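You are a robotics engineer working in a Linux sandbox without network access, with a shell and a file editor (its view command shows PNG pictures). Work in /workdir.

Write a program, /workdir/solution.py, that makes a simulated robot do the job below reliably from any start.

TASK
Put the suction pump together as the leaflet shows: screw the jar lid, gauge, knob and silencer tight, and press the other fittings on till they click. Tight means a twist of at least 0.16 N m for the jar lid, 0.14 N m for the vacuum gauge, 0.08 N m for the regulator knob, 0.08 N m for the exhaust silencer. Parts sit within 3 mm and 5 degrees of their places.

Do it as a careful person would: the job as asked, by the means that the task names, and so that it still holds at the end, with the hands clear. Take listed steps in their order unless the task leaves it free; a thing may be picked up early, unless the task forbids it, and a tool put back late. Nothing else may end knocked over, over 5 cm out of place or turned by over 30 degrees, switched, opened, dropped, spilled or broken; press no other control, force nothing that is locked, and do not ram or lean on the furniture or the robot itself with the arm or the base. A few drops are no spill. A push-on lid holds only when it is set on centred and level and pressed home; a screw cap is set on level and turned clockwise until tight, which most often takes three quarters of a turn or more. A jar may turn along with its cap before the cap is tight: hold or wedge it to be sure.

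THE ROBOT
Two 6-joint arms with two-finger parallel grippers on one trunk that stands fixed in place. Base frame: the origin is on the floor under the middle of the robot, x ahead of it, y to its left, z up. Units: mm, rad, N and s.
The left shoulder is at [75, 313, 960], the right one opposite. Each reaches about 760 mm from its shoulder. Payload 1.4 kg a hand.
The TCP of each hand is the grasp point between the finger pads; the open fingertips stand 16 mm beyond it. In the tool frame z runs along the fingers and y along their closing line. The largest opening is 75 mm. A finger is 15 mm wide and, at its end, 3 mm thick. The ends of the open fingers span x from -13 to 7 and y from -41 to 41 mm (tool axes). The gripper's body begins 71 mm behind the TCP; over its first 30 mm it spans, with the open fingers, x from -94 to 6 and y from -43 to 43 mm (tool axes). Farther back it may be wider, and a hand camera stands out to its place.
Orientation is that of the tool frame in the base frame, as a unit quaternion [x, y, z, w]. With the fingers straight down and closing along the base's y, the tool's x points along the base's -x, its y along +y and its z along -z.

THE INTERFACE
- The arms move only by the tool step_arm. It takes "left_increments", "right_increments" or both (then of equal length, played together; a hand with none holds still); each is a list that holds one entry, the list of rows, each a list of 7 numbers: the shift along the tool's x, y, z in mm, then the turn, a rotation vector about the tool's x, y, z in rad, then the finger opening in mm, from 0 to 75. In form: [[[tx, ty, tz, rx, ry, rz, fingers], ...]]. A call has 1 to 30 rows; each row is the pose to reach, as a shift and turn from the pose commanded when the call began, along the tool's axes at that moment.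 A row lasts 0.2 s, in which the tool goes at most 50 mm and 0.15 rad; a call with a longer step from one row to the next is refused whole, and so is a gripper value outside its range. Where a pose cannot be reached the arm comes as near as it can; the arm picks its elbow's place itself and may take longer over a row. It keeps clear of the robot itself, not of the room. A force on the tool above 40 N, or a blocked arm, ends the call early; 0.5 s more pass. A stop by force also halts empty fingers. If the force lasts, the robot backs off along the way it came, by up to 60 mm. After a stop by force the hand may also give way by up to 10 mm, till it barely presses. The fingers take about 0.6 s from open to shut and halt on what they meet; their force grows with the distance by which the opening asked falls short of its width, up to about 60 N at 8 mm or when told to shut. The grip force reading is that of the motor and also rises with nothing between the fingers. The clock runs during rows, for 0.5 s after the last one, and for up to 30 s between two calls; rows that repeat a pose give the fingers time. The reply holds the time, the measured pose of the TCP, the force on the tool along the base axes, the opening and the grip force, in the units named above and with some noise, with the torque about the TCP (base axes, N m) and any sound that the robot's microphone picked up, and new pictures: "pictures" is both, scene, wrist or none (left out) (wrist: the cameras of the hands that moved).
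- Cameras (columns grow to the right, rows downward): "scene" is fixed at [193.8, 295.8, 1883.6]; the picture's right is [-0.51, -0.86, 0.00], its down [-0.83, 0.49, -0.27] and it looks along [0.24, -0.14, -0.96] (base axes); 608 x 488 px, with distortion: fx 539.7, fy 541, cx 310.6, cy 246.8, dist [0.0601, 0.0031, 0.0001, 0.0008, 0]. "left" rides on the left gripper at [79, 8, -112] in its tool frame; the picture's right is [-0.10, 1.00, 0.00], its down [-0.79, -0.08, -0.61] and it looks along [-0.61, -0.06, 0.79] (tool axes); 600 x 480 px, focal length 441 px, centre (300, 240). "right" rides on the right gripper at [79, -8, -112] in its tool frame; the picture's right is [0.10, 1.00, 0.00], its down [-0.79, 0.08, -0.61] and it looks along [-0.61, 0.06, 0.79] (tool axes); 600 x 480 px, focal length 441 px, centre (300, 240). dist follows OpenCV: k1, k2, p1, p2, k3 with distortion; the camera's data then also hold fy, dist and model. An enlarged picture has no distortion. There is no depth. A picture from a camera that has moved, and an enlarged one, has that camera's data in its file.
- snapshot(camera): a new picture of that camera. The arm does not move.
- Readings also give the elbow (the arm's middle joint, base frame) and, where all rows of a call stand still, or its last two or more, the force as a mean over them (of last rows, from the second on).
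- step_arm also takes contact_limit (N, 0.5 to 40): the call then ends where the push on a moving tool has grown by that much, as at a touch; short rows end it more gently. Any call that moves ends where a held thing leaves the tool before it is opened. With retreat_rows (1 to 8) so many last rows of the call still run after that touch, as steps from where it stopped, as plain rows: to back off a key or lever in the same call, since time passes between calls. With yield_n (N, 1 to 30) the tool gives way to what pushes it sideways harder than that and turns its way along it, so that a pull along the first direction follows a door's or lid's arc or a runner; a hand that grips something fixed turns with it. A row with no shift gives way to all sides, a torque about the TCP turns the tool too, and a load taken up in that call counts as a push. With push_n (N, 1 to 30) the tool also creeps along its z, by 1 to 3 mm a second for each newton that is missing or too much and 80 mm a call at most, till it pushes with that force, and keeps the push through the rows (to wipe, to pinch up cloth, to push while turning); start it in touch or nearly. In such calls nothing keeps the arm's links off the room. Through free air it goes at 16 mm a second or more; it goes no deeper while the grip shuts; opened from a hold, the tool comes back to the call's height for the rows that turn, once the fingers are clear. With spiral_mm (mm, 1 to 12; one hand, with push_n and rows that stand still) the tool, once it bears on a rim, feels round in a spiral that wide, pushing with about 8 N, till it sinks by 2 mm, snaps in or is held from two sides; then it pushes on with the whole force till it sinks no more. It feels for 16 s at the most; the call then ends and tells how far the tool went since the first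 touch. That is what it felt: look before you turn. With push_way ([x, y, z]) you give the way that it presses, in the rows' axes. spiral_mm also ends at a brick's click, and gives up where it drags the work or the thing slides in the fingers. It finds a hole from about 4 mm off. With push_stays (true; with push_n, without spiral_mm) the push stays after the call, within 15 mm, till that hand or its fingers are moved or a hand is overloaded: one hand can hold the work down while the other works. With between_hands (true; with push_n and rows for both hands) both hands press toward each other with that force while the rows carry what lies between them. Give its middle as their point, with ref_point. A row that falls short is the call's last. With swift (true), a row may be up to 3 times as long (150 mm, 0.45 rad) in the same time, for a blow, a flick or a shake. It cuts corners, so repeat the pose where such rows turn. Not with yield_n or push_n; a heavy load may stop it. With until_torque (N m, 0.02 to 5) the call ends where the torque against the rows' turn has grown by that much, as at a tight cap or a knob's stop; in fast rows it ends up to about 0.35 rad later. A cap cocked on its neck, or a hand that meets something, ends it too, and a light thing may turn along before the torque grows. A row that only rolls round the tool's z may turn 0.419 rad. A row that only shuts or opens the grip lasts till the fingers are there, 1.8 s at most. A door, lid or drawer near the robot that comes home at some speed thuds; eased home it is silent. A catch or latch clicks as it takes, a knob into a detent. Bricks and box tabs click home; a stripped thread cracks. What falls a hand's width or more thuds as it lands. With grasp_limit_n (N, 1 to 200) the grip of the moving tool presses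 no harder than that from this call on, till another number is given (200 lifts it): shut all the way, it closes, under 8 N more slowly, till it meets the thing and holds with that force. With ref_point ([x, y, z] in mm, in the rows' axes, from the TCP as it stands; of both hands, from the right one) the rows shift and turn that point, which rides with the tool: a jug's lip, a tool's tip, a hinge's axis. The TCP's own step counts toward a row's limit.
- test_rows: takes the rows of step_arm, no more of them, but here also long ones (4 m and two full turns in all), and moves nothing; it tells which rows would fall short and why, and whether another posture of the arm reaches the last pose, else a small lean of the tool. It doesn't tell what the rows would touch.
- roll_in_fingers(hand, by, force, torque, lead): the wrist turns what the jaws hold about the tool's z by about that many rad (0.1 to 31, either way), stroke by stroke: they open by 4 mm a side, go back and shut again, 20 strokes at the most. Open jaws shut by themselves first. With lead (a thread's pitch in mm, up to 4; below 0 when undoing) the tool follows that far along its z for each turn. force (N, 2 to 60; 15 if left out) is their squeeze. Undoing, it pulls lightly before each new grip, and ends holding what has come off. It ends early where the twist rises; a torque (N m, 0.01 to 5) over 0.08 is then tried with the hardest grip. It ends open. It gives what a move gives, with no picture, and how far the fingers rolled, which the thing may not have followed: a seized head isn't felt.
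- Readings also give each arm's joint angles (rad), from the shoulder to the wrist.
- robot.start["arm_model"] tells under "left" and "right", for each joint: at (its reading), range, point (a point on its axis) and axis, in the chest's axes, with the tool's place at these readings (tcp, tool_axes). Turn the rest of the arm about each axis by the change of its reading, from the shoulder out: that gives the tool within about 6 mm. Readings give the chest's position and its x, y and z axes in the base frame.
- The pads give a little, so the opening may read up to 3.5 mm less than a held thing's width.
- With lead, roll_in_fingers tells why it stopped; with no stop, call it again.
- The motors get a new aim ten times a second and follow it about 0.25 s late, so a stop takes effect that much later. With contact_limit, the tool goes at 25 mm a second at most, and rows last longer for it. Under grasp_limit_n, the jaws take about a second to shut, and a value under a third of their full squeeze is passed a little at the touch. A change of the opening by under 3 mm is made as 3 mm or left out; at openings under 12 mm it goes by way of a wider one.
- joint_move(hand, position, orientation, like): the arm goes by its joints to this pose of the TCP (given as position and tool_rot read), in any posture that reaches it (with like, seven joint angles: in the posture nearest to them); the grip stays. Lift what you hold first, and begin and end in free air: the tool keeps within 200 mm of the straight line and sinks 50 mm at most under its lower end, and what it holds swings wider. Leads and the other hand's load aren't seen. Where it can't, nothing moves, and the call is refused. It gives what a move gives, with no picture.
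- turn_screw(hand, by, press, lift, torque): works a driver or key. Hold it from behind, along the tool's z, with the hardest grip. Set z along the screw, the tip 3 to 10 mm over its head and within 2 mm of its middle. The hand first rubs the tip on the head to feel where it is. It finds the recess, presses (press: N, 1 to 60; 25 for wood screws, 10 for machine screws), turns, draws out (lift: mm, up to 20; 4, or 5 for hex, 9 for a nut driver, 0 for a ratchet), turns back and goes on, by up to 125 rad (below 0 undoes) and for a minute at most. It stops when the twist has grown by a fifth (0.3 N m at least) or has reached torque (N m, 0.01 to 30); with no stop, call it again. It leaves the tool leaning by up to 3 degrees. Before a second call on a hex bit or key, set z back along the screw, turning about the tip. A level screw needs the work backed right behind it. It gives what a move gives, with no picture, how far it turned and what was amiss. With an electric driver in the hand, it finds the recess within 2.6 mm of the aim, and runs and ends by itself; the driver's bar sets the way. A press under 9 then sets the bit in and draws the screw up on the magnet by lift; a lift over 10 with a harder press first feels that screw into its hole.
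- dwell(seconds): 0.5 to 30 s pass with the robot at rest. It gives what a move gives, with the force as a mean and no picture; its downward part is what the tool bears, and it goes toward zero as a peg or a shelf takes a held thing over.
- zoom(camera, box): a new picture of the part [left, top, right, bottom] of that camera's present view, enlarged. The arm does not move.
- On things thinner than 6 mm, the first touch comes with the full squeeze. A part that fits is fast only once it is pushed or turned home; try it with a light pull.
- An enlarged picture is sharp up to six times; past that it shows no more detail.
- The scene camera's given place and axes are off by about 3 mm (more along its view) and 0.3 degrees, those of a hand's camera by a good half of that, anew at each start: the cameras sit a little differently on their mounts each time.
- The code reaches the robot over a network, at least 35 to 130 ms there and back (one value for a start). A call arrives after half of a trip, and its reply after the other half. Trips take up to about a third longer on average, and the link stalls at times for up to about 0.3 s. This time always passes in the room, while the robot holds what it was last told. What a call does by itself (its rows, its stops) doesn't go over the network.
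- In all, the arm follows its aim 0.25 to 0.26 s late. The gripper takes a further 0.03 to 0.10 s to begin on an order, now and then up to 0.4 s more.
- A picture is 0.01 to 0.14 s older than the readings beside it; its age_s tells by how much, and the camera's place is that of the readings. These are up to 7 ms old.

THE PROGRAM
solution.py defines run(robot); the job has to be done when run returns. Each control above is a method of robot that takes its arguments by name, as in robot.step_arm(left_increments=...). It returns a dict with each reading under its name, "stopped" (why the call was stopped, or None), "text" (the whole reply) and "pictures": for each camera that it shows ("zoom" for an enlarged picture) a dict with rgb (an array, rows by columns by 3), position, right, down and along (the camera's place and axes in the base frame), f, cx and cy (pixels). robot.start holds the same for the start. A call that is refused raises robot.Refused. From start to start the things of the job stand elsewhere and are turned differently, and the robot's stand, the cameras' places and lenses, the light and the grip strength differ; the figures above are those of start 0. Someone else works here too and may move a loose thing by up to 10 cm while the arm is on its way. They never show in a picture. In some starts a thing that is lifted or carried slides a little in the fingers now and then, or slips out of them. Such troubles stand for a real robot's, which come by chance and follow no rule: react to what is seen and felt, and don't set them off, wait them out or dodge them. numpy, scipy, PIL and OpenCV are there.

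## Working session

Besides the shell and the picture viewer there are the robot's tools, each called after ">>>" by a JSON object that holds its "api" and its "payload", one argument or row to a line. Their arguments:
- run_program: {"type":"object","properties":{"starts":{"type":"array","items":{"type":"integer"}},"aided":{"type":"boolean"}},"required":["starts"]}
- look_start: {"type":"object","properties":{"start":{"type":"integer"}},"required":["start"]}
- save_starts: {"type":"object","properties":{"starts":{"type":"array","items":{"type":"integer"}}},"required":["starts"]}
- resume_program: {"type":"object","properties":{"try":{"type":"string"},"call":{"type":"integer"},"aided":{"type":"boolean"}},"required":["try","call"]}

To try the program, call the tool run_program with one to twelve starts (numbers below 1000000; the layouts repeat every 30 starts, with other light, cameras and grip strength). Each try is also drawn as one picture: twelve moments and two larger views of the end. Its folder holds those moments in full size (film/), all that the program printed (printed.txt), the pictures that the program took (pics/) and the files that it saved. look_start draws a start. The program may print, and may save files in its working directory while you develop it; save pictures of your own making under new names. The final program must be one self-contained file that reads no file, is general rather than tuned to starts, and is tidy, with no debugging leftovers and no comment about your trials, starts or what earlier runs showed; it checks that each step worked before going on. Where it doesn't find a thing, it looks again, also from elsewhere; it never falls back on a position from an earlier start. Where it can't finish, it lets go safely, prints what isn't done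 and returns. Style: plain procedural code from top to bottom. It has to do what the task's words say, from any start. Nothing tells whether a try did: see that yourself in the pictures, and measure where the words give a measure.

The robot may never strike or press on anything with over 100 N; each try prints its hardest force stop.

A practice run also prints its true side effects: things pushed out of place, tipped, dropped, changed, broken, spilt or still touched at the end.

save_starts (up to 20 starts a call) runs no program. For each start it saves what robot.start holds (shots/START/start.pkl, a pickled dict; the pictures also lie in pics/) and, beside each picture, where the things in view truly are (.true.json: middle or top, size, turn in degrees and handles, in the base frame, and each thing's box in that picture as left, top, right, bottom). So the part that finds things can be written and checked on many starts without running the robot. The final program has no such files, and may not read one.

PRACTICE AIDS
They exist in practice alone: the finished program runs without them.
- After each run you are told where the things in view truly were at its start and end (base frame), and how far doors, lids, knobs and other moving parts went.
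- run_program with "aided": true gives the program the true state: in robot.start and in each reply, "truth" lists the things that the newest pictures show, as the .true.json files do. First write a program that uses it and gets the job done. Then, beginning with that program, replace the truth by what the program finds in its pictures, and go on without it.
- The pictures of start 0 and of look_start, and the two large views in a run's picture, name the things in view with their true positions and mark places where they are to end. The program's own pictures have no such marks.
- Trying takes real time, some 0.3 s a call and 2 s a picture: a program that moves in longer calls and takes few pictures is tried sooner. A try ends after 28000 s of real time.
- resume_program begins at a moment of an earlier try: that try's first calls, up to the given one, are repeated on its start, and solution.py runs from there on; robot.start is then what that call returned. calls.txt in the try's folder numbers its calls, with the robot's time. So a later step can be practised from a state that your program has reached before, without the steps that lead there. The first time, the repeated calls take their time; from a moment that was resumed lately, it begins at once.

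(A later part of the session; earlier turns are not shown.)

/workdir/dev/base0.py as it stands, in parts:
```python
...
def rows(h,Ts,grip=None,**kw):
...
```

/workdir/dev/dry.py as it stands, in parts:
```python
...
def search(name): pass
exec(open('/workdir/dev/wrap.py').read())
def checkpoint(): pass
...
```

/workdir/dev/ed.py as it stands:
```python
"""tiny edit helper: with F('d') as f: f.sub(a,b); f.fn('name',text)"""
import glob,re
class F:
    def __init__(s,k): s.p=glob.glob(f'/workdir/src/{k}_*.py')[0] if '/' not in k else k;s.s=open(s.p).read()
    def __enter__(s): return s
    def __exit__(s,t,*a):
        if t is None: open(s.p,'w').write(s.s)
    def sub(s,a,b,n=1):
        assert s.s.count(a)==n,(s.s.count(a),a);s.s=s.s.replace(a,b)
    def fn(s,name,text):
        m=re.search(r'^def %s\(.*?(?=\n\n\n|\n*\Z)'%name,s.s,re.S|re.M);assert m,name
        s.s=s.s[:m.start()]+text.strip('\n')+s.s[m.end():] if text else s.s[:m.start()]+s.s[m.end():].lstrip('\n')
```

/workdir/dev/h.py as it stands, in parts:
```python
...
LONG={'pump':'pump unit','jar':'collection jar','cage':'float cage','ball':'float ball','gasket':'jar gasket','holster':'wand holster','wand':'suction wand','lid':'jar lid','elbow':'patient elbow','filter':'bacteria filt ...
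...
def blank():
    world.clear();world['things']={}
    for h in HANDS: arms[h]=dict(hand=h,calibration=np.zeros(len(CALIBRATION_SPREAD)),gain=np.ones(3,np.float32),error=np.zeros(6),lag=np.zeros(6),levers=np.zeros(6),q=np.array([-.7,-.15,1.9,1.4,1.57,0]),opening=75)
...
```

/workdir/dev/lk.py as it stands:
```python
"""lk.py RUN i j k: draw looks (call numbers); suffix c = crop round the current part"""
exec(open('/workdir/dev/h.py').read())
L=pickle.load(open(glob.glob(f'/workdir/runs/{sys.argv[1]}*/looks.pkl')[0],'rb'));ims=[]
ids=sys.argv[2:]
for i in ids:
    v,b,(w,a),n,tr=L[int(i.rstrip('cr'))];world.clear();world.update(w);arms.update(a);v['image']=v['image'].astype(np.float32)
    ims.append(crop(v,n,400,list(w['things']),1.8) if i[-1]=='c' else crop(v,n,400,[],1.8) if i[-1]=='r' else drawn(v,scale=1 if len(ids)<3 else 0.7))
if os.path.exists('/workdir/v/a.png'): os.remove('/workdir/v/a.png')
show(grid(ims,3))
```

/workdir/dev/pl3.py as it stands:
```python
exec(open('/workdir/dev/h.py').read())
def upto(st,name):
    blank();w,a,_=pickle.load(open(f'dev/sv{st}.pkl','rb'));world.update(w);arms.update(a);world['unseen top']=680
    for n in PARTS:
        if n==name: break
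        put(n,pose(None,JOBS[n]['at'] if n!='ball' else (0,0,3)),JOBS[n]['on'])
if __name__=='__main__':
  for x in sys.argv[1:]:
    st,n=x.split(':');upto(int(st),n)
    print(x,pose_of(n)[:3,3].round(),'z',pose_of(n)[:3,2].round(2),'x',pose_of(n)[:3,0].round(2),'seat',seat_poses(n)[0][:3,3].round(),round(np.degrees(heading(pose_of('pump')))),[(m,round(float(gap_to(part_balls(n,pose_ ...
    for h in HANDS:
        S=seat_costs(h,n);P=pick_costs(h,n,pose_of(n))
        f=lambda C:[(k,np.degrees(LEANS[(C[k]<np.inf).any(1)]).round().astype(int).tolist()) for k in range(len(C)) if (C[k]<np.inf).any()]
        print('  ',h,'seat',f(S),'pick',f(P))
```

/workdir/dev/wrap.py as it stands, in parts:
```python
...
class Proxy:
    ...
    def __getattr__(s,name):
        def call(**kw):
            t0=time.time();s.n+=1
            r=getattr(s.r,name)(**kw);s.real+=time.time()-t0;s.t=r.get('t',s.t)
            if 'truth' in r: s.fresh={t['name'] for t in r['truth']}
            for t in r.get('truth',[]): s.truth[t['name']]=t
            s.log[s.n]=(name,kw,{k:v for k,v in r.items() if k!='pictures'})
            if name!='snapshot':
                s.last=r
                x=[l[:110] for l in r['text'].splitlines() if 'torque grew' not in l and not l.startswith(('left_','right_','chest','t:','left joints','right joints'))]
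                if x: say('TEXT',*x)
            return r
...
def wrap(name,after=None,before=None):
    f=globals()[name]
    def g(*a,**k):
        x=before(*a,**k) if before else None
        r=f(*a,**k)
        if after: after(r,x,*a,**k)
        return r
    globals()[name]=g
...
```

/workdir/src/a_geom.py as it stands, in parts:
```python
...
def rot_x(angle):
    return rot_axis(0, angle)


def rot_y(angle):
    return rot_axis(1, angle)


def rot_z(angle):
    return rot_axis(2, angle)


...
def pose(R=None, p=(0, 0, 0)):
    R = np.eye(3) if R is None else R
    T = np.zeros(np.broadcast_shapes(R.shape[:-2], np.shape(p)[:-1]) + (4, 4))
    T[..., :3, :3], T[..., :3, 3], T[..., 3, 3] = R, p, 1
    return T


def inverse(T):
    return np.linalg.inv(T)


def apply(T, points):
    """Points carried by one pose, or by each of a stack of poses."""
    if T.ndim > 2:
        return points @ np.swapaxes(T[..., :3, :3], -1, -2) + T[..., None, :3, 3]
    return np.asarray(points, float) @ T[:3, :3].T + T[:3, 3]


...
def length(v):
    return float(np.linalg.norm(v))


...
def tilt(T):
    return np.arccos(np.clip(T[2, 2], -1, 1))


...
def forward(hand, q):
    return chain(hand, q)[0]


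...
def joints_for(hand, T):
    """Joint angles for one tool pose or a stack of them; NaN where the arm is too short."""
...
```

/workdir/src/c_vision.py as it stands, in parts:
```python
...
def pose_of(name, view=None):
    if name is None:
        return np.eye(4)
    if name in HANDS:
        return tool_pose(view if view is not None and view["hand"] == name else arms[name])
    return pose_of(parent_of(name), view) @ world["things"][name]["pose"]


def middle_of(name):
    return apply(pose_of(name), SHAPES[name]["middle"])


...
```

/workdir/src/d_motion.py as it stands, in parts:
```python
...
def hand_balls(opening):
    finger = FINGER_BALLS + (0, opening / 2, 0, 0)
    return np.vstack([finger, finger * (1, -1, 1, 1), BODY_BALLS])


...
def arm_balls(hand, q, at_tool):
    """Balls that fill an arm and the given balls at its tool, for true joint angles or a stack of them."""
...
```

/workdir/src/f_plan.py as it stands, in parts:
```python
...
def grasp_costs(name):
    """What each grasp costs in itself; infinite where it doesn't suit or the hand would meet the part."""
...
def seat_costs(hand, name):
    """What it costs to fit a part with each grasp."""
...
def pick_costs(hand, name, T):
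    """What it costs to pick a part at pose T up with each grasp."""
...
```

```bash
cd /workdir && python - <<'E'
exec(open('dev/ed.py').read())
with F('/workdir/dev/wrap.py') as f:
    f.sub("('left_','right_','chest','t:',","('left_','right_','chest','t:','stops so far',")
E
python dev/s.py 029 | sed 's/ <stops so far: [0-9]*>//g' | cut -c1-900; ls runs/029_start7 | head -50; ls start0 start0/pics
```

```text
## 029_start7 166 #80 survey [] []
166s #80 jar: l0/20 L#86 <stopped in row 8 (left hand): the held thing left the tool; > !the left arm was stopped in row 8 (left hand): the held thing left the tool; the commanded pose! SEARCH#97 l0/20 L#111 in0 seat 0.42 [2.4 0.1 1.1] 2.3
263s #127 cage: l0/20 L#136 in-3 seat 0.54 [0.1 0.1 0.6] 0.4
303s #152 ball: l0/0 L#158 in-1
332s #168 gasket: l0/20 !it isn't where it was! SEARCH#171 l0/20 L#184 in5 seat 0.57 [0.6 0.6 1.6] 0.7
380s #192 lid: l0/20 !it isn't where it was! SEARCH#194 <the left forearm leant on something, up to 18 N> <the left forearm leant on something, up to 17 N stops so far> !the left arm was stopped in row 2 (left hand): the arm was blocked; the commanded pose is now t! SEARCH#203 l0/20 L#267 <stops so far: 1 stopped in row 6 (left hand): the held thing> !the left arm was stopped in row 6 (left hand): the held thing left the tool; the commanded pose! SEARCH#270 !no grasp suits it! !no grasp suits it! !no grasp suits it! !no grasp suits it! !no grasp suits it! !no grasp suits it!
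Traceback (most recent call last):
  File "/workdir/src/h_main.py", line 102, in run
    assemble(name)
  File "/workdir/src/h_main.py", line 91, in assemble
    if not attempt(name, advance, name):
  File "/workdir/src/h_main.py", line 78, in attempt
    step(*arguments) !abort!
## 029_start8 169 #80 survey [] []
169s #80 jar: l0/10 !it isn't where it was! SEARCH#82 l0/10 L#96 in1 seat 0.47 [-0.8 1.8 0.1] 1.4
242s #110 cage: l0/10 L#117 in-1 seat 0.54 [-1.1 -0.1 -0.9] 1.0
278s #130 ball: l0/0 L#136 in0
307s #145 gasket: l0/0 L#151 in4 seat 0.52 [-0.5 -0.1 -1.1] 0.6
332s #160 lid: l0/10 L#166 in5 st:l/0/180 T545 T549 seat 0.59 [0.2 0.1 0.8] 0.2
422s #201 silencer: r3/90(hand over) !the fingers closed to 24 mm, which isn't its width! r4/180(hand over) R#218 L#227 in2 st:l/10/180 T724 T729 seat 0.64 [ 0.2 0.5 -0.6] 0.3
569s #268 knob: l0/30 L#277 in9 st:l/10/180 T2171 T2179 seat 0.6 [ 0.1 0.6 -0.9] 0.2
777s #351 gauge: l0/20 L#358 in4 st:l/20/135 T717 T718 seat 0.61 [-0.4 -0.6 1. ] 0.3
882s #401 elbow: l0/-11 !it isn't where it was! SEARCH#403 !no grasp suits it! !no grasp suits it! !no grasp suits it! !no grasp suits it! !no grasp suits it! !no grasp suits it! !no grasp suits it! !no grasp suits it! !no grasp suits it! !no grasp suits it!
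Traceback (most recent call last):
  File "/workdir/src/h_main.py", line 102, in run
    assemble(name)
  File "/workdir/src/h_main.py", line 91, in assemble
    if not attempt(name, advance, name):
  File "/workdir/src/h_main.py", line 78, in attempt
    step(*arguments) !abort!
calls.txt
cp_106.pkl
cp_111.pkl
cp_126.pkl
cp_127.pkl
cp_136.pkl
cp_151.pkl
cp_152.pkl
cp_158.pkl
cp_166.pkl
cp_168.pkl
cp_171.pkl
cp_179.pkl
cp_184.pkl
cp_191.pkl
cp_192.pkl
cp_194.pkl
cp_203.pkl
cp_261.pkl
cp_267.pkl
cp_270.pkl
cp_278.pkl
cp_80.pkl
cp_86.pkl
cp_97.pkl
film
film.png
log.pkl
looks.pkl
o.txt
pics
printed.txt
solution.py
start0:
pics

start0/pics:
000_left.json
000_left.png
000_right.json
000_right.png
000_scene.json
000_scene.png
```

View /workdir/runs/029_start7/film.png

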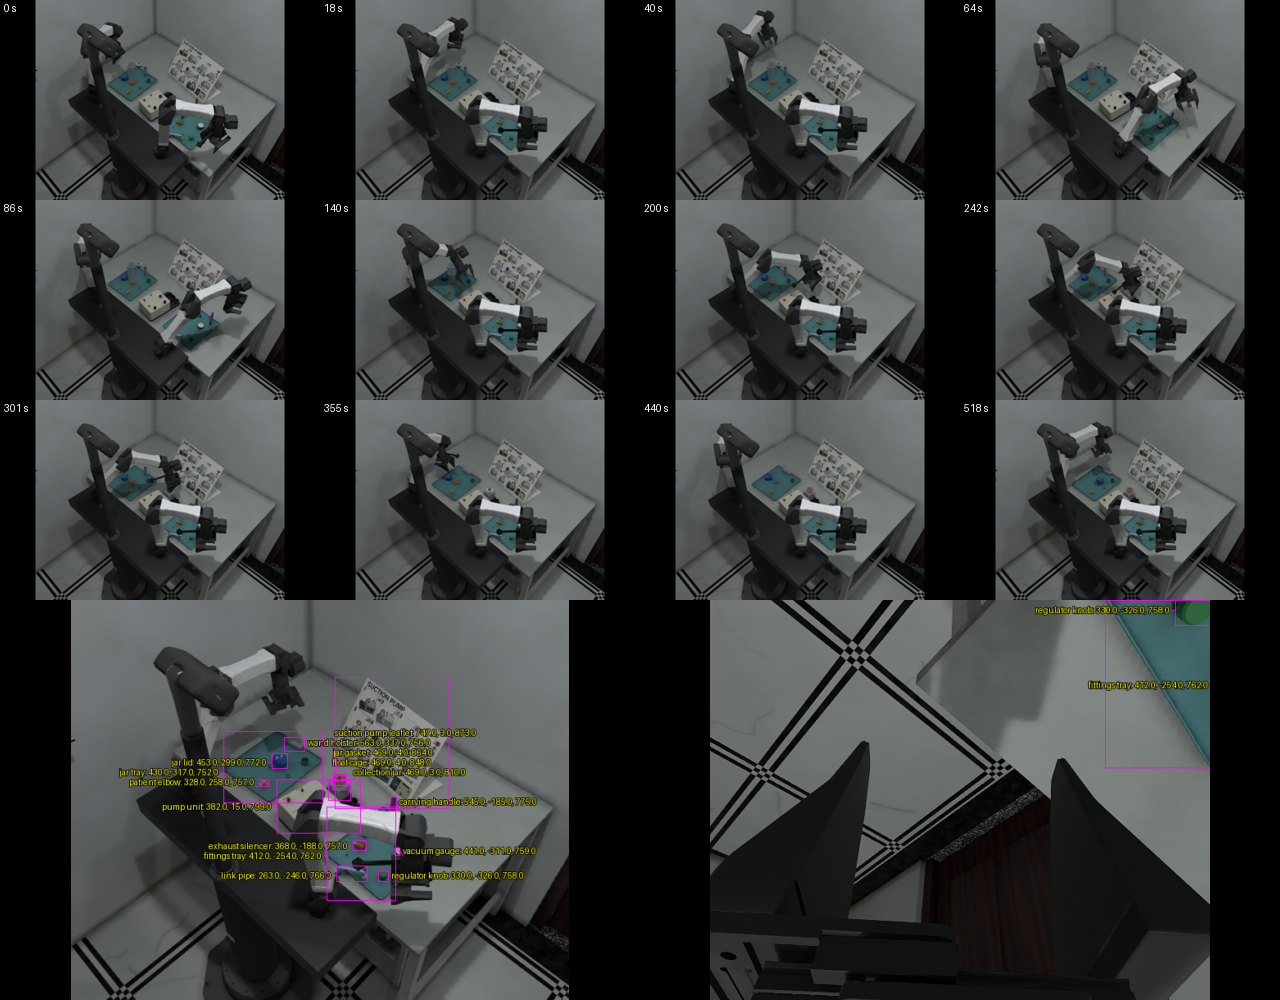

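```bash
cd /workdir && cat > /tmp/a.py <<'E'
exec(open('/workdir/dev/h.py').read())
M,log=pickle.load(open('/workdir/runs/029_start7/log.pkl','rb'))
last={}
for n,(name,kw,r) in sorted(log.items()):
    for t in r.get('truth',[]):
        k=t['name'];v=(np.array(t['centre']),t.get('yaw',0),t.get('tilt',0))
        if k in last and (length(v[0]-last[k][0])>2.5) : print(n,last[k][3],k,last[k][0],'->',v[0],last[k][1:3],v[1:])
        last[k]=(*v,n)
for n in range(192,204):
    name,kw,r=log[n];print(n,name,r.get('t'),r.get('left_position'),r.get('left_joint angles'),r.get('left_elbow'),[l for l in r['text'].splitlines() if 'lean' in l])
E
python /tmp/a.py | cut -c1-260
```

```text
85 84 collection jar [479. 422. 794.] -> [479. 419. 794.] (-65.0, 0) (-65.0, 0)
86 85 collection jar [479. 419. 794.] -> [475. 418. 830.] (-65.0, 0) (-65.0, 2)
87 86 collection jar [475. 418. 830.] -> [465.   3. 866.] (-65.0, 2) (-98.0, 0)
89 88 collection jar [465.   3. 866.] -> [466.   3. 848.] (-98.0, 0) (-98.0, 0)
94 93 collection jar [469.   3. 848.] -> [470.   3. 810.] (-98.0, 1) (-98.0, 0)
111 110 collection jar [469.   3. 810.] -> [467.   5. 845.] (-97.0, 0) (-97.0, 1)
112 111 collection jar [467.   5. 845.] -> [467.   1. 867.] (-97.0, 1) (-98.0, 1)
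114 113 collection jar [467.   1. 867.] -> [465.   5. 844.] (-98.0, 1) (-98.0, 2)
117 116 collection jar [465.   5. 844.] -> [469.   4. 845.] (-98.0, 2) (-98.0, 1)
119 118 collection jar [469.   4. 846.] -> [470.   3. 849.] (-98.0, 0) (-98.0, 0)
120 119 collection jar [470.   3. 849.] -> [469.   4. 824.] (-98.0, 0) (-98.0, 1)
121 120 collection jar [469.   4. 824.] -> [470.   3. 810.] (-98.0, 1) (-98.0, 0)
136 135 float cage [569. 439. 764.] -> [566. 438. 800.] (-167.0, 0) (-167.0, 1)
137 136 float cage [566. 438. 800.] -> [466.   4. 910.] (-167.0, 1) (140.0, 1)
139 138 float cage [466.   4. 910.] -> [466.   5. 880.] (140.0, 1) (140.0, 2)
142 141 float cage [466.   5. 880.] -> [468.   4. 893.] (139.0, 2) (139.0, 1)
145 144 float cage [468.   4. 893.] -> [468.   4. 867.] (139.0, 1) (139.0, 1)
146 145 float cage [468.   4. 867.] -> [469.   3. 848.] (139.0, 1) (139.0, 0)
158 157 float ball [407. 254. 753.] -> [408. 254. 789.] (-88.0, 0) (-86.0, 6)
158 157 jar gasket [403. 339. 756.] -> [401. 339. 778.] (-88.0, 0) (-85.0, 10)
158 157 wand holster [534. 323. 786.] -> [532. 333. 811.] (34.0, 0) (36.0, 10)
158 157 jar lid [395. 418. 764.] -> [390. 418. 772.] (-88.0, 0) (-85.0, 10)
158 157 patient elbow [309. 274. 757.] -> [310. 272. 788.] (-88.0, 0) (-85.0, 10)
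158 157 jar tray [408. 339. 752.] -> [406. 338. 773.] (-88.0, 0) (-85.0, 10)
159 158 float ball [408. 254. 789.] -> [466.   5. 902.] (-86.0, 6) (-150.0, 18)
159 158 jar gasket [401. 339. 778.] -> [425. 317. 756.] (-85.0, 10) (-87.0, 0)
159 158 wand holster [532. 333. 811.] -> [563. 337. 756.] (36.0, 10) (5.0, 90)
159 158 jar lid [390. 418. 772.] -> [416. 395. 764.] (-85.0, 10) (-87.0, 0)
159 158 patient elbow [310. 272. 788.] -> [328. 256. 757.] (-85.0, 10) (-95.0, 36)
159 158 jar tray [406. 338. 773.] -> [430. 316. 752.] (-85.0, 10) (-87.0, 0)
161 160 float ball [466.   5. 902.] -> [468.   4. 887.] (-150.0, 18) (-150.0, 18)
164 163 float ball [468.   4. 887.] -> [468.   5. 879.] (-150.0, 18) (-150.0, 19)
165 164 float ball [468.   5. 879.] -> [469.   2. 835.] (-150.0, 19) (-172.0, 41)
184 183 jar gasket [425. 318. 757.] -> [423. 317. 800.] (-87.0, 0) (-87.0, 2)
185 184 jar gasket [423. 317. 800.] -> [461.   8. 899.] (-87.0, 2) (-110.0, 2)
187 186 jar gasket [461.   8. 899.] -> [467.   5. 880.] (-110.0, 2) (-109.0, 0)
189 188 jar gasket [467.   5. 880.] -> [468.   4. 870.] (-109.0, 0) (-109.0, 1)
190 189 jar gasket [468.   4. 870.] -> [469.   4. 864.] (-109.0, 1) (-113.0, 0)
267 266 jar lid [417. 395. 764.] -> [415. 394. 806.] (-87.0, 0) (-87.0, 1)
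268 267 jar lid [415. 394. 806.] -> [453. 299. 772.] (-87.0, 1) (-100.0, 18)
192 snapshot None None None None []
193 step_arm 384.6 [375.3, 419.1, 801.9] [-0.386, 0.34, 0.0, 2.189, 0.278, 1.449, -0.278] [160.0, 340.9, 1208.9] []
194 snapshot None None None None []
195 step_arm 388.8 [304.6, 391.9, 930.1] [0.031, -0.478, 0.0, 2.595, 0.499, 1.932, -1.445] [-41.0, 303.0, 1193.8] []
196 snapshot None None None None []
197 step_arm 392.3 [233.0, 483.3, 903.7] [-1.075, -0.236, 0.0, 2.391, 0.81, 0.925, -1.726] [40.0, 263.1, 1217.1] []
198 snapshot None None None None []
199 step_arm 394.8 [273.5, 549.7, 918.3] [-1.051, 0.447, 0.0, 1.574, 1.438, 0.963, -1.939] [127.0, 416.1, 1198.1] ['the left forearm leant on something, up to 18 N']
200 snapshot None None None None []
201 step_arm 395.8 [274.9, 549.2, 914.1] [-1.038, 0.457, 0.0, 1.573, 1.431, 0.983, -1.937] [128.9, 417.0, 1197.1] ['the left forearm leant on something, up to 17 N']
202 joint_move 396.5 [275.0, 549.0, 914.0] [-1.037, 0.457, 0.0, 1.573, 1.431, 0.983, -1.937] [128.9, 417.0, 1197.1] []
203 joint_move 397.3 [275.0, 549.0, 914.0] [-1.037, 0.457, 0.0, 1.573, 1.431, 0.983, -1.937] [128.9, 417.0, 1197.1] []
```

```bash
cd /workdir && cat mont.py | head -20; ls shots/0 shots/0/pics; python mont.py v/a.png 5 0.5 $(for i in $(seq 0 19); do ls shots/$i/pics/*scene.png; done); grep -h -A7 "== ball None" runs/02[5-9]*/o.txt | cut -c1-150; grep -n "#8[6-9]\|#9[0-7]" runs/029_start7/o.txt | cut -c1-150
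```

```text
import sys
from PIL import Image
def mont(files, out, cols=2, scale=1.0):
    ims=[Image.open(f).convert('RGB') if isinstance(f,str) else f for f in files]
    ims=[i.resize((int(i.width*scale),int(i.height*scale)),Image.LANCZOS) for i in ims]
    w=max(i.width for i in ims);h=max(i.height for i in ims)
    rows=(len(ims)+cols-1)//cols
    m=Image.new('RGB',(w*cols,h*rows))
    for k,i in enumerate(ims): m.paste(i,((k%cols)*w,(k//cols)*h))
    m.save(out)
if __name__=='__main__':
    mont(sys.argv[4:],sys.argv[1],int(sys.argv[2]),float(sys.argv[3]))
shots/0:
pics
start.pkl

shots/0/pics:
000_left.json
000_left.png
000_left.true.json
000_right.json
000_right.png
000_right.true.json
000_scene.json
000_scene.png
000_scene.true.json
 303 #152 == ball None
 303 #152 grasp left 0 0 2 None
 307 #154 look l pump 0.00/0 d[ 0  1 -1] tilt 0/0 e6
 310 #156 trim [ 1.5 -0.7  1.2] -> [ 0.9 -0.2  0.4] 0.3deg 1
 313 #157 took 17.0 0.87/42 d[ 0  1 -1] tilt 0/0
 315 #158 == ball left
 318 #160 look l pump 0.69/122 held 0.44/28 d[1 0 1] tilt 1/18 e9
 320 #162 look l pump 0.63/142 held 0.24/28 d[0 0 1] tilt 0/18 e7
--
 278 #130 == ball None
 278 #130 grasp left 0 0 2 None
 282 #132 look l pump 0.33/7 d[2 2 0] tilt 0/0 e4
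 286 #134 trim [ 1.1 -1.2  0.5] -> [ 0.6 -0.5  0.2] 0.3deg 1
 288 #135 took 17.3 0.80/42 d[1 2 0] tilt 0/0
 290 #136 == ball left
 295 #138 look l pump 0.58/240 held 0.37/26 d[-1  1  3] tilt 0/15 e4
 298 #140 look l pump 0.58/239 held 0.20/26 d[-1  2  2] tilt 0/15 e3
7: 193 #86 == jar left
8: 200 #88 look l pump 0.80/133 held 0.43/465 d[-1 -1  1] tilt 1/0 e3
9: 202 #90 look l pump 0.77/203 held 0.35/493 d[-1  0  1] tilt 1/0 e5
10: 205 #93 trim [ 4.2 -0.5  1.2] -> [0.1 0.2 0.1] 0.2deg 3
11: 208 #94 TEXT stopped in row 8 (left hand): the held thing left the tool; the commanded pose is now the measured one
13: 210 #97 == jar MISSING
```

View /workdir/v/a.png

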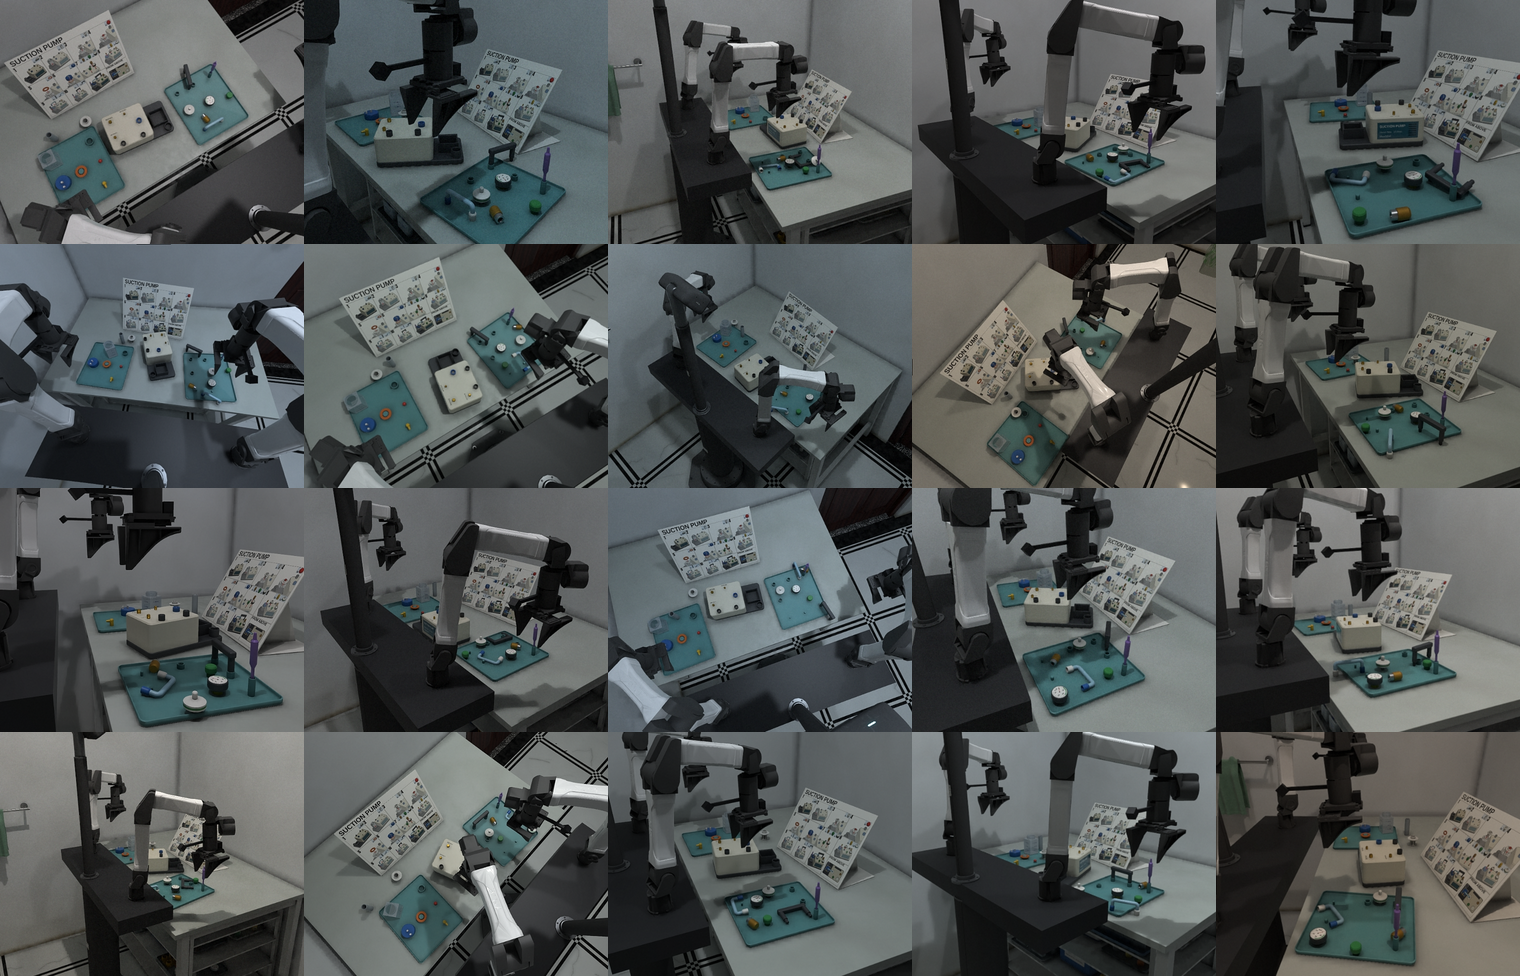

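```bash
cd /workdir && cat > /tmp/a.py <<'E'
exec(open('/workdir/dev/h.py').read())
import json
blank()
q=np.array([-1.051, 0.447, 1.574, 1.438, 0.963, -1.939]);b=arm_balls('left',q,hand_balls(75));print(b[:10].round(),(b[:,1]+b[:,3]).max())
for st in range(20):
    T={}
    for c in('scene','left','right'):
        j=json.load(open(f'shots/{st}/pics/000_{c}.true.json'))
        for t in (j if isinstance(j,list) else j.get('things',[])): T[t['name']]=t
    if st==0: print(list(T))
    s=pickle.load(open(f'shots/{st}/start.pkl','rb'))
    b=arm_balls('left',np.delete(s['left_joint angles'],2),hand_balls(75))
    print(st,*[(T[LONG[n]]['centre'][:2],T[LONG[n]]['yaw']) if LONG[n] in T else None for n in('jar tray','pump','fittings tray','leaflet')],[T[LONG[n]]['centre'][1] if LONG[n] in T else None for n in('jar','cage','holster','lid')],round((b[:,1]+b[:,3]).max()))
for *place,yaw,lean,side in SCAN:
    R = rot_z(np.radians(yaw)) @ rot_y(-np.radians(lean)) @ rot_x(np.radians(side)) @ DOWN
    b=arm_balls('left',joints_for("left", pose(R, place)),hand_balls(75));k=(b[:,1]+b[:,3]).argmax();print(b[k].round(),end=' ')
b=arm_balls('left',PARKED,hand_balls(75));k=(b[:,1]+b[:,3]).argmax();print(b[k].round())
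E
python /tmp/a.py | sed 's/\.0//g'; cat dev/rect.py
```

```text
[[  98.  367. 1079.   45.]
 [ 112.  392. 1139.   45.]
 [ 127.  416. 1198.   45.]
 [ 151.  459. 1188.   45.]
 [ 176.  502. 1177.   45.]
 [ 200.  545. 1167.   45.]
 [ 225.  588. 1156.   45.]
 [ 249.  631. 1145.   45.]
 [ 216.  573. 1089.   45.]
 [ 259.  648. 1061.   45.]] 692.576429814319
['pump unit', 'collection jar', 'float cage', 'float ball', 'jar gasket', 'wand holster', 'suction wand', 'jar lid', 'patient elbow', 'bacteria filter', 'link pipe', 'vacuum gauge', 'regulator knob', 'exhaust silencer', 'carrying handle', 'jar tray']
0 ([450, 494], -91) ([487, 197], 84) None None [573, 381, 528, 574] 572
1 ([503, 350], -90) ([488, 46], 144) ([506, -266], -84) None [397, 309, 375, 430] 485
2 ([396, 297], -89) ([493, -3], -87) None None [376, 189, 285, 376] 455
3 ([441, 445], -87) ([513, 153], -150) None None [437, 378, 527, 524] 539
4 ([493, 338], -99) ([524, -1], -12) ([453, -300], -90) None [403, None, 296, 419] 470
5 None ([518, 47], 18) ([446, -244], -86) None [337, 234, 292, 425] 485
6 None ([484, 79], 173) ([492, -215], -84) None [481, 360, 282, 481] 511
7 ([408, 339], -88) ([382, 15], 172) ([412, -254], -92) None [422, 438, 323, 418] 476
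8 None ([404, 151], 36) ([357, -153], -90) None [553, 405, 361, 558] 331
9 None ([585, 19], 161) ([503, -250], -90) None [443, 350, 303, 436] 496
10 ([442, 316], -91) ([507, 21], -164) None None [344, 393, 325, 396] 473
11 ([394, 455], -91) ([346, 140], -90) None None [534, 394, 568, 535] 555
12 ([437, 422], -88) ([529, 104], 84) None None [505, 304, 419, 502] 529
13 None ([415, 39], 152) ([359, -267], -87) None [351, 436, 339, 422] 479
14 None ([443, 102], -101) ([438, -225], -87) None [487, 316, 430, 483] 503
15 ([330, 421], -90) ([427, 141], 159) None None [502, 475, 392, 501] 555
16 None ([435, 71], 18) ([436, -203], -95) None [432, 317, 501, 451] 317
17 None ([437, 19], 171) ([421, -309], -92) None [395, 238, 323, 396] 465
18 ([453, 350], -90) ([431, 28], 21) None None [407, 279, 431, 430] 485
19 None ([445, 160], -83) ([391, -156], -97) None [523, 365, 489, 530] 534
[ 295.  389. 1169.   21.] [ 282.  497. 1169.   21.] [ 379.  561. 1041.    2.] [ 432.  477. 1139.   21.] [ 525.  338. 1129.   21.] [  96.  255. 1087.   45.] [  91.  274. 1090.   45.] [  67.  297. 1224.   45.] [  77.  288. 1092.   45.] [ 115.  278. 1086.   45.] [ 150.  270. 1069.   45.] [ 474.  529. 1065.   10.] [ 327.  449. 1200.   45.] [ 523.  501. 1090.   10.] [ 203.  562. 1084.   10.]
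import pickle,numpy as np,cv2,sys
from PIL import Image
def proj(c,P):
    d=P-c['position'];z=d@c['along'];return np.stack([c['cx']+c['f']*(d@c['right'])/z,c['cy']+c['f']*(d@c['down'])/z],-1)
def rect(c,o,ex,ey,xr,yr,s=6,gain=1.8,step=10):
    xs=np.arange(xr[0]*s,xr[1]*s)/s;ys=np.arange(yr[1]*s,yr[0]*s,-1)/s
    P=np.array(o)+xs[None,:,None]*np.array(ex)+ys[:,None,None]*np.array(ey)
    uv=proj(c,P).astype(np.float32)-0.5
    im=cv2.remap(c['rgb'],uv[...,0],uv[...,1],cv2.INTER_CUBIC)
    im=np.clip(255*(im/255.*gain)**0.8,0,255).astype(np.uint8)
    g=im.copy()
    for x in range(int(np.ceil(xr[0]/step)*step),int(xr[1]),step):
        X=int((x-xr[0])*s);cv2.line(g,(X,0),(X,im.shape[0]),(255,255,0),1)
    for y in range(int(np.ceil(yr[0]/step)*step),int(yr[1]),step):
        Y=int((yr[1]-y)*s);cv2.line(g,(0,Y),(im.shape[1],Y),(255,255,0),1)
    im=cv2.addWeighted(im,0.75,g,0.25,0)
    for x in range(int(np.ceil(xr[0]/step)*step),int(xr[1]),step): cv2.putText(im,str(x),(int((x-xr[0])*s)+1,10),0,0.33,(255,0,0))
    for y in range(int(np.ceil(yr[0]/step)*step),int(yr[1]),step): cv2.putText(im,str(y),(0,int((yr[1]-y)*s)-1),0,0.33,(255,0,0))
    return im
def side(z,name,s=6):
    t,c=z[name];o=np.array(t['centre']);o[2]=t['foot_top_z'][0]
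    d=o-c['position'];el=np.degrees(np.arctan2(-d[2],np.hypot(*d[:2])));d[2]=0;d/=np.linalg.norm(d);ex=np.cross(d,[0,0,1])
    w=np.hypot(*t['size'][:2])/2+6
    im=rect(c,o,ex,[0,0,1],(-w,w),(-15,t['size'][2]+15),s)
    print(name,t['size'],'yaw',t['yaw'],'el',round(el,1))
    return im
def hcat(ims):
    h=max(i.shape[0] for i in ims)
    return np.hstack([np.pad(i,((h-i.shape[0],0),(0,4),(0,0))) for i in ims])
def vcat(ims):
    h=max(i.shape[1] for i in ims)
    return np.vstack([np.pad(i,((0,4),(0,h-i.shape[1]),(0,0))) for i in ims])
```

```bash
cd /workdir && cat dev/pl4.py dev/rests.py; cat > /tmp/a.py <<'E'
exec(open('/workdir/dev/h.py').read())
for f,n in(('029_start7/cp_278','lid'),('029_start8/cp_405','elbow')):
    (w,a),_,tr=pickle.load(open(f'runs/{f}.pkl','rb'));world.update(w);arms.update(a)
    print(tr[LONG[n]]);print(pose_of(n),middle_of(n),np.degrees(tilt(pose_of(n))))
    for h in HANDS:
        p=pick_costs(h,n,pose_of(n));s=seat_costs(h,n);print(h,(p<np.inf).sum((1,2)),(s<np.inf).sum((1,2)),(p+s).min(),(grasp_costs(n)<np.inf).sum((1,2)))
    print(pose_of('jar tray')[:3,3])
E
python /tmp/a.py; grep -n "#40[0-9]" runs/029_start8/o.txt | head -8 | cut -c1-200
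```

```text
exec(open('/workdir/dev/pl3.py').read().split("if __name__")[0])
for x in sys.argv[1:]:
    st,n,h=x.split(':');upto(int(st),n)
    print(x,[(m,pose_of(m)[2,3].round(1),np.degrees(tilt(pose_of(m))).round(2)) for m in LANDMARKS])
    G=grasps_of(n);C=grasp_costs(n)
    for k,pl in enumerate(JOBS[n]['holds']):
        T=pose_of(n)@G[k]
        for i,j in zip(*np.nonzero((T[...,2,2]<-0.7)&(np.abs(T[...,2,1])<0.1))):
            q=joints_at(h,T[i,j]);r=joint_room(h,q)
            if r<0: continue
            at=arm_balls(h,q,hand_balls(pl['width']+10))
            print(k,round(np.degrees(LEANS[i])),j,C[k,i,j],'room %.2f'%r,[(m,round(float(gap_to(at,m,pose_of(m))),1),round(float(gap_to(at+(0,0,9,0),m,pose_of(m))),1)) for m in world['things'] if m!=n and gap_to(at,m,pose_of(m))<5],lifting_costs(h,T[i,j],50))
exec(open('/workdir/dev/h.py').read())
rng=np.random.default_rng(0)
for n in PARTS:
    S=SHAPES[n];P=rng.uniform(S['corners'].min(0),S['corners'].max(0),(200000,3));com=P[bulk_distance(S['bulk'],P)<0].mean(0)
    if not KINDS[n]['period']: com[:2]=0
    C=S['corners']-com;res={}
    if n=='ball': continue
    for u in unit(rng.normal(size=(150,3))):
        for s in np.geomspace(0.06,0.002,260):
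            c=C[(C@u).argmin()];u=unit(u+s*unit(c-(c@u)*u)*0.5)
        v=np.degrees(rot_vector(swing(u,UP)))[:2] if u[2]>-0.999 else np.array([180.,0])
        if not KINDS[n]['period'] or n=='jar': v=np.array([length(v),0])
        k=tuple((np.round(v/4)*4).astype(int).tolist());res.setdefault(k,[]).append(v)
    print(n,com.round(),[(np.mean(v,0).round().astype(int).tolist(),len(v)) for k,v in sorted(res.items(),key=lambda i:-len(i[1]))[:9]])
{'name': 'jar lid', 'centre': [453.0, 299.0, 772.0], 'size': [58.0, 58.0, 40.0], 'yaw': -100.0, 'tilt': 18, 'foot_top_z': [741.0, 803.0]}
[[  0.79  -0.55  -0.25 459.59]
 [ -0.53  -0.83   0.17 302.28]
 [ -0.3    0.    -0.95 778.26]
 [  0.     0.     0.     1.  ]] [454.56 305.59 759.4 ] 162.2841384545543
left [36] [264] inf [552]
right [0] [168] inf [552]
[436.72 321.4  739.95]
{'name': 'patient elbow', 'centre': [215.0, 408.0, 750.0], 'size': [14.0, 27.0, 26.0], 'yaw': -21.0, 'tilt': 90, 'foot_top_z': [740.0, 760.0]}
[[  0.19   0.93  -0.33 226.91]
 [ -0.07  -0.32  -0.95 418.4 ]
 [ -0.98   0.2    0.   751.01]
 [  0.     0.     0.     1.  ]] [216.68 408.17 749.75] 89.83507608367053
left [0 0] [32  7] inf [138  46]
right [0 0] [28  6] inf [138  46]
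[325.49 477.43 739.9 ]
168: 882 #401 look l pump 0.64/142 d[0 1 1] tilt 0/0 e2
170: 882 #401 == elbow None
171: 882 #401 grasp left 0 -11 5 None
172: 887 #403 look l pump 0.00/0 d[ 5 16  7] tilt 0/90 e1
174: 887 #403 == elbow MISSING
175: 890 #405 == elbow None
177: 890 #405 == elbow None
179: 890 #405 == elbow None
```

```bash
cd /workdir && cat > dev/tm.py <<'E'
"""tm.py RUN_startK: true moves of things that no hand is near"""
exec(open('/workdir/dev/h.py').read())
for d in sum([sorted(glob.glob(f'/workdir/runs/{a}*/log.pkl')) for a in sys.argv[1:]],[]):
    M,log=pickle.load(open(d,'rb'));last={};print(d.split('/')[3])
    for n,(name,kw,r) in sorted(log.items()):
        if 'left_position' not in r: continue
        for t in r.get('truth',[]):
            k=t['name'];c=np.array(t['centre']);near=min(length(r[h+'_position']-c) if r[h+'_grip_force']>2 else 999 for h in HANDS)
            if k in last and length(c-last[k][0])>4 and min(near,last[k][3])>75: print('  ',n,k,last[k][0],'->',c,last[k][1:3],(t.get('yaw'),t.get('tilt')))
            last[k]=(c,t.get('yaw',0),t.get('tilt',0),near)
E
python dev/tm.py 029_start8 028 026 | sed 's/\.0//g;s/\. / /g' | cut -c1-150; cat > /tmp/a.py <<'E'
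exec(open('/workdir/dev/h.py').read())
M,log=pickle.load(open('/workdir/runs/029_start8/log.pkl','rb'))
m=[m for m in M if m['n']==402][0];rows=np.array(log[402][1]['left_increments'][0])
print(apply(forward('left',m['c0']),rows[:,:3]).round().T,log[402][2]['left_position'])
E
python /tmp/a.py;  python dev/lk.py 029_start8 403
```

```text
029_start8
   81 collection jar [421 553 794.] -> [403 498 794.] (-93, 0) (-95, 0)
   136 patient elbow [222 424 757.] -> [215 408 750.] (-93, 0) (-21, 90)
028_start7
028_start8
026_start7
[[499. 490. 478. 463. 445. 425. 402. 377. 351. 323. 293. 263. 246. 241. 241. 241.]
 [190. 228. 262. 294. 321. 340. 359. 376. 391. 403. 412. 416. 416. 416. 415. 415.]
 [942. 943. 944. 943. 934. 914. 896. 879. 863. 847. 832. 819. 813. 813. 813. 813.]] [239.9, 415.5, 812.1]Traceback (most recent call last):
  File "/workdir/dev/tm.py", line 5, in <module>
    for n,(name,kw,r) in sorted(log.items()):
                                ^^^^^^^^^
AttributeError: 'list' object has no attribute 'items'
```

View /workdir/v/a.png

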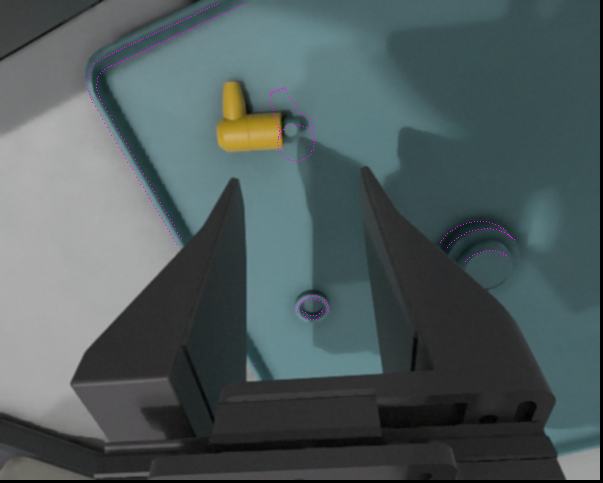

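```bash
cd /workdir && ls runs/029_start7/pics | tail -12; ls runs/026_start7/pics | tail -3; cat > /tmp/a.py <<'E'
exec(open('/workdir/dev/h.py').read())
for st in (0,1,2,3,4,7,8):
    w=pickle.load(open(f'/workdir/dev/sv{st}.pkl','rb'))[0];world.update(w)
    print([apply(inverse(pose_of('jar tray')),pose_of(n)[:3,3]).round(1) for n in('elbow','lid','ball','gasket')],apply(inverse(pose_of('fittings tray')),pose_of('wand')[:3,3]).round(1))
E
python /tmp/a.py; python mont.py v/a.png 2 1 $(ls runs/029_start7/pics/*.png | tail -2)
```

```text
296_right.json
296_right.png
300_left.json
300_left.png
309_left.json
309_left.png
311_left.json
311_left.png
313_left.json
313_left.png
315_left.json
315_left.png
997_right.png
999_right.json
999_right.png
[array([ 60.8, -95.9,   4.1]), array([-80.7, -11.2,   5.2]), array([84.8, -4.9,  4. ]), array([-0.4, -5.6, 14.3])] [85.7 99.8  5.4]
[array([ 62.2, -96. ,   4.3]), array([-79. , -10.7,   4.2]), array([86.8, -6.1,  6.2]), array([ 1.7, -5.7, 13.9])] [85.4 99.5  5. ]
[array([ 61.8, -94.4,   3.7]), array([-79.6,  -8.9,   4.1]), array([86.6, -4.2,  4.6]), array([ 1.2, -3.9, 13.8])] [ 85.5 101.2   4.7]
[array([ 61.8, -94. ,   4.3]), array([-79.1,  -8.2,   4.8]), array([86.6, -3.4,  4.3]), array([ 1.3, -3.2, 14.4])] [ 85.5 100.5   5.3]
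[array([ 61.8, -94.8,   4.1]), array([-79.3,  -9.5,   4.7]), array([86.8, -4.1,  4.3]), array([ 1.4, -4.1, 13.5])] [ 86.4 102.2   4.9]
[array([ 61.3, -94.4,   3.5]), array([-79.6,  -8.4,   3.8]), array([86.4, -3.9,  3.9]), array([ 1.1, -3.6, 13.3])] [ 85.3 100.7   4.1]
[array([ 61.7, -94.1,   4.1]), array([-78.9,  -8.7,   4.9]), array([87. , -3.6,  4.5]), array([ 1.5, -3.7, 14.8])] [85.7 99.9  6.1]
```

View /workdir/v/a.png

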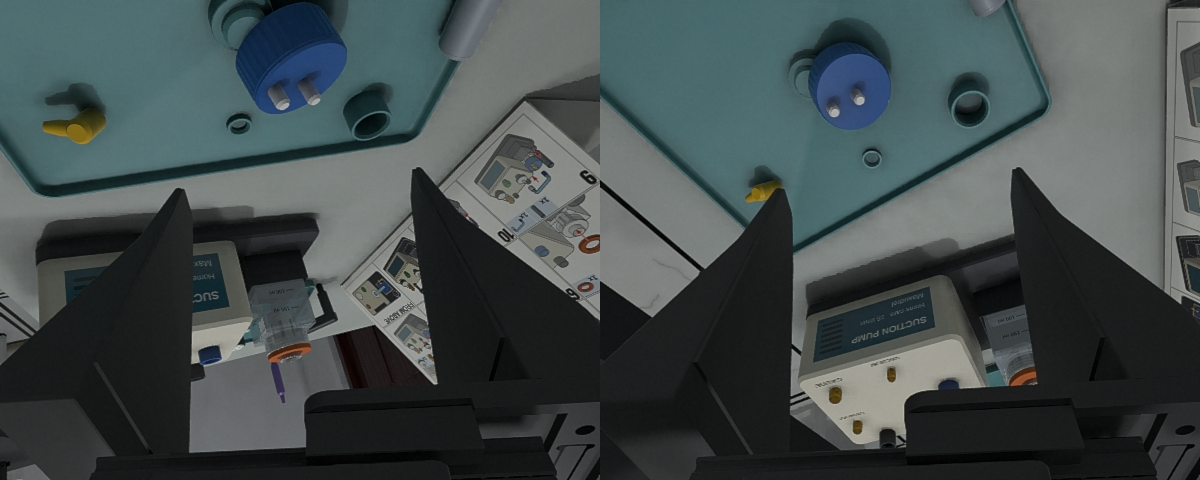

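```bash
cd /workdir && cat > /tmp/a.py <<'E'
exec(open('/workdir/dev/h.py').read())
for f,rs in(('029_start8',[range(134,143)]),('029_start7',[range(156,166),range(84,97),range(265,271)])):
    M,log=pickle.load(open(f'/workdir/runs/{f}/log.pkl','rb'))
    for r in rs: print([(n,log[n][2]['left_opening'],log[n][2]['left_grip_force']) for n in r if log[n][0]!='snapshot'])
print(log[268][2]['text'][:100],log[268][2]['left_position'],log[267][2]['t'],log[268][2]['t'],log[86][2]['t'],log[94][2]['t'])
E
python /tmp/a.py; grep -h -B3 -A3 "took 1[4-8]\." runs/02[0-6]*/o.txt | grep -a "took 1[4-8]" | cut -c1-100; grep -l "left the tool" runs/*/o.txt runs/*/printed.txt
```

```text
[(134, 42.2, 0.2), (135, 17.3, 12.7), (136, 15.0, 13.6), (137, 15.0, 12.7), (139, 15.0, 13.1), (141, 15.0, 12.8), (142, 36.7, 0.0)]
[(156, 42.2, 0.0), (157, 17.0, 15.7), (158, 17.0, 16.8), (159, 15.2, 15.7), (161, 15.2, 16.0), (163, 15.2, 15.9), (164, 15.2, 15.8), (165, 37.0, 0.0)]
[(84, 75.1, 0.1), (85, 55.9, 26.0), (86, 55.9, 26.1), (87, 55.9, 25.8), (89, 55.9, 26.1), (91, 55.9, 25.7), (92, 55.9, 26.4), (93, 55.9, 26.6), (94, 47.4, 25.2), (95, 47.4, 25.2), (96, 47.4, 25.6)]
[(265, 74.7, 0.1), (266, 57.0, 26.2), (267, 57.0, 26.5), (268, 10.4, 0.1), (269, 0.0, 0.2), (270, 0.0, 0.0)]
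t: 503.9
left_position: [477.0, 244.3, 845.5]
left_tool_rot: [0.045, 0.987, -0.061, 0.142]
left_wris [477.0, 244.3, 845.5] 499.9 503.9 193.1 207.7
3884 #2406 took 15.2 0.52/122 d[ 3 -2  2] tilt 96/96
4081 #2516 took 15.2 0.33/410 d[ 5 -3 -7] tilt 81/85
4105 #2528 took 17.8 0.69/167 d[ 0  0 -2] tilt 79/76
runs/023_start2/o.txt
runs/026_start7/o.txt
runs/029_start7/o.txt
```

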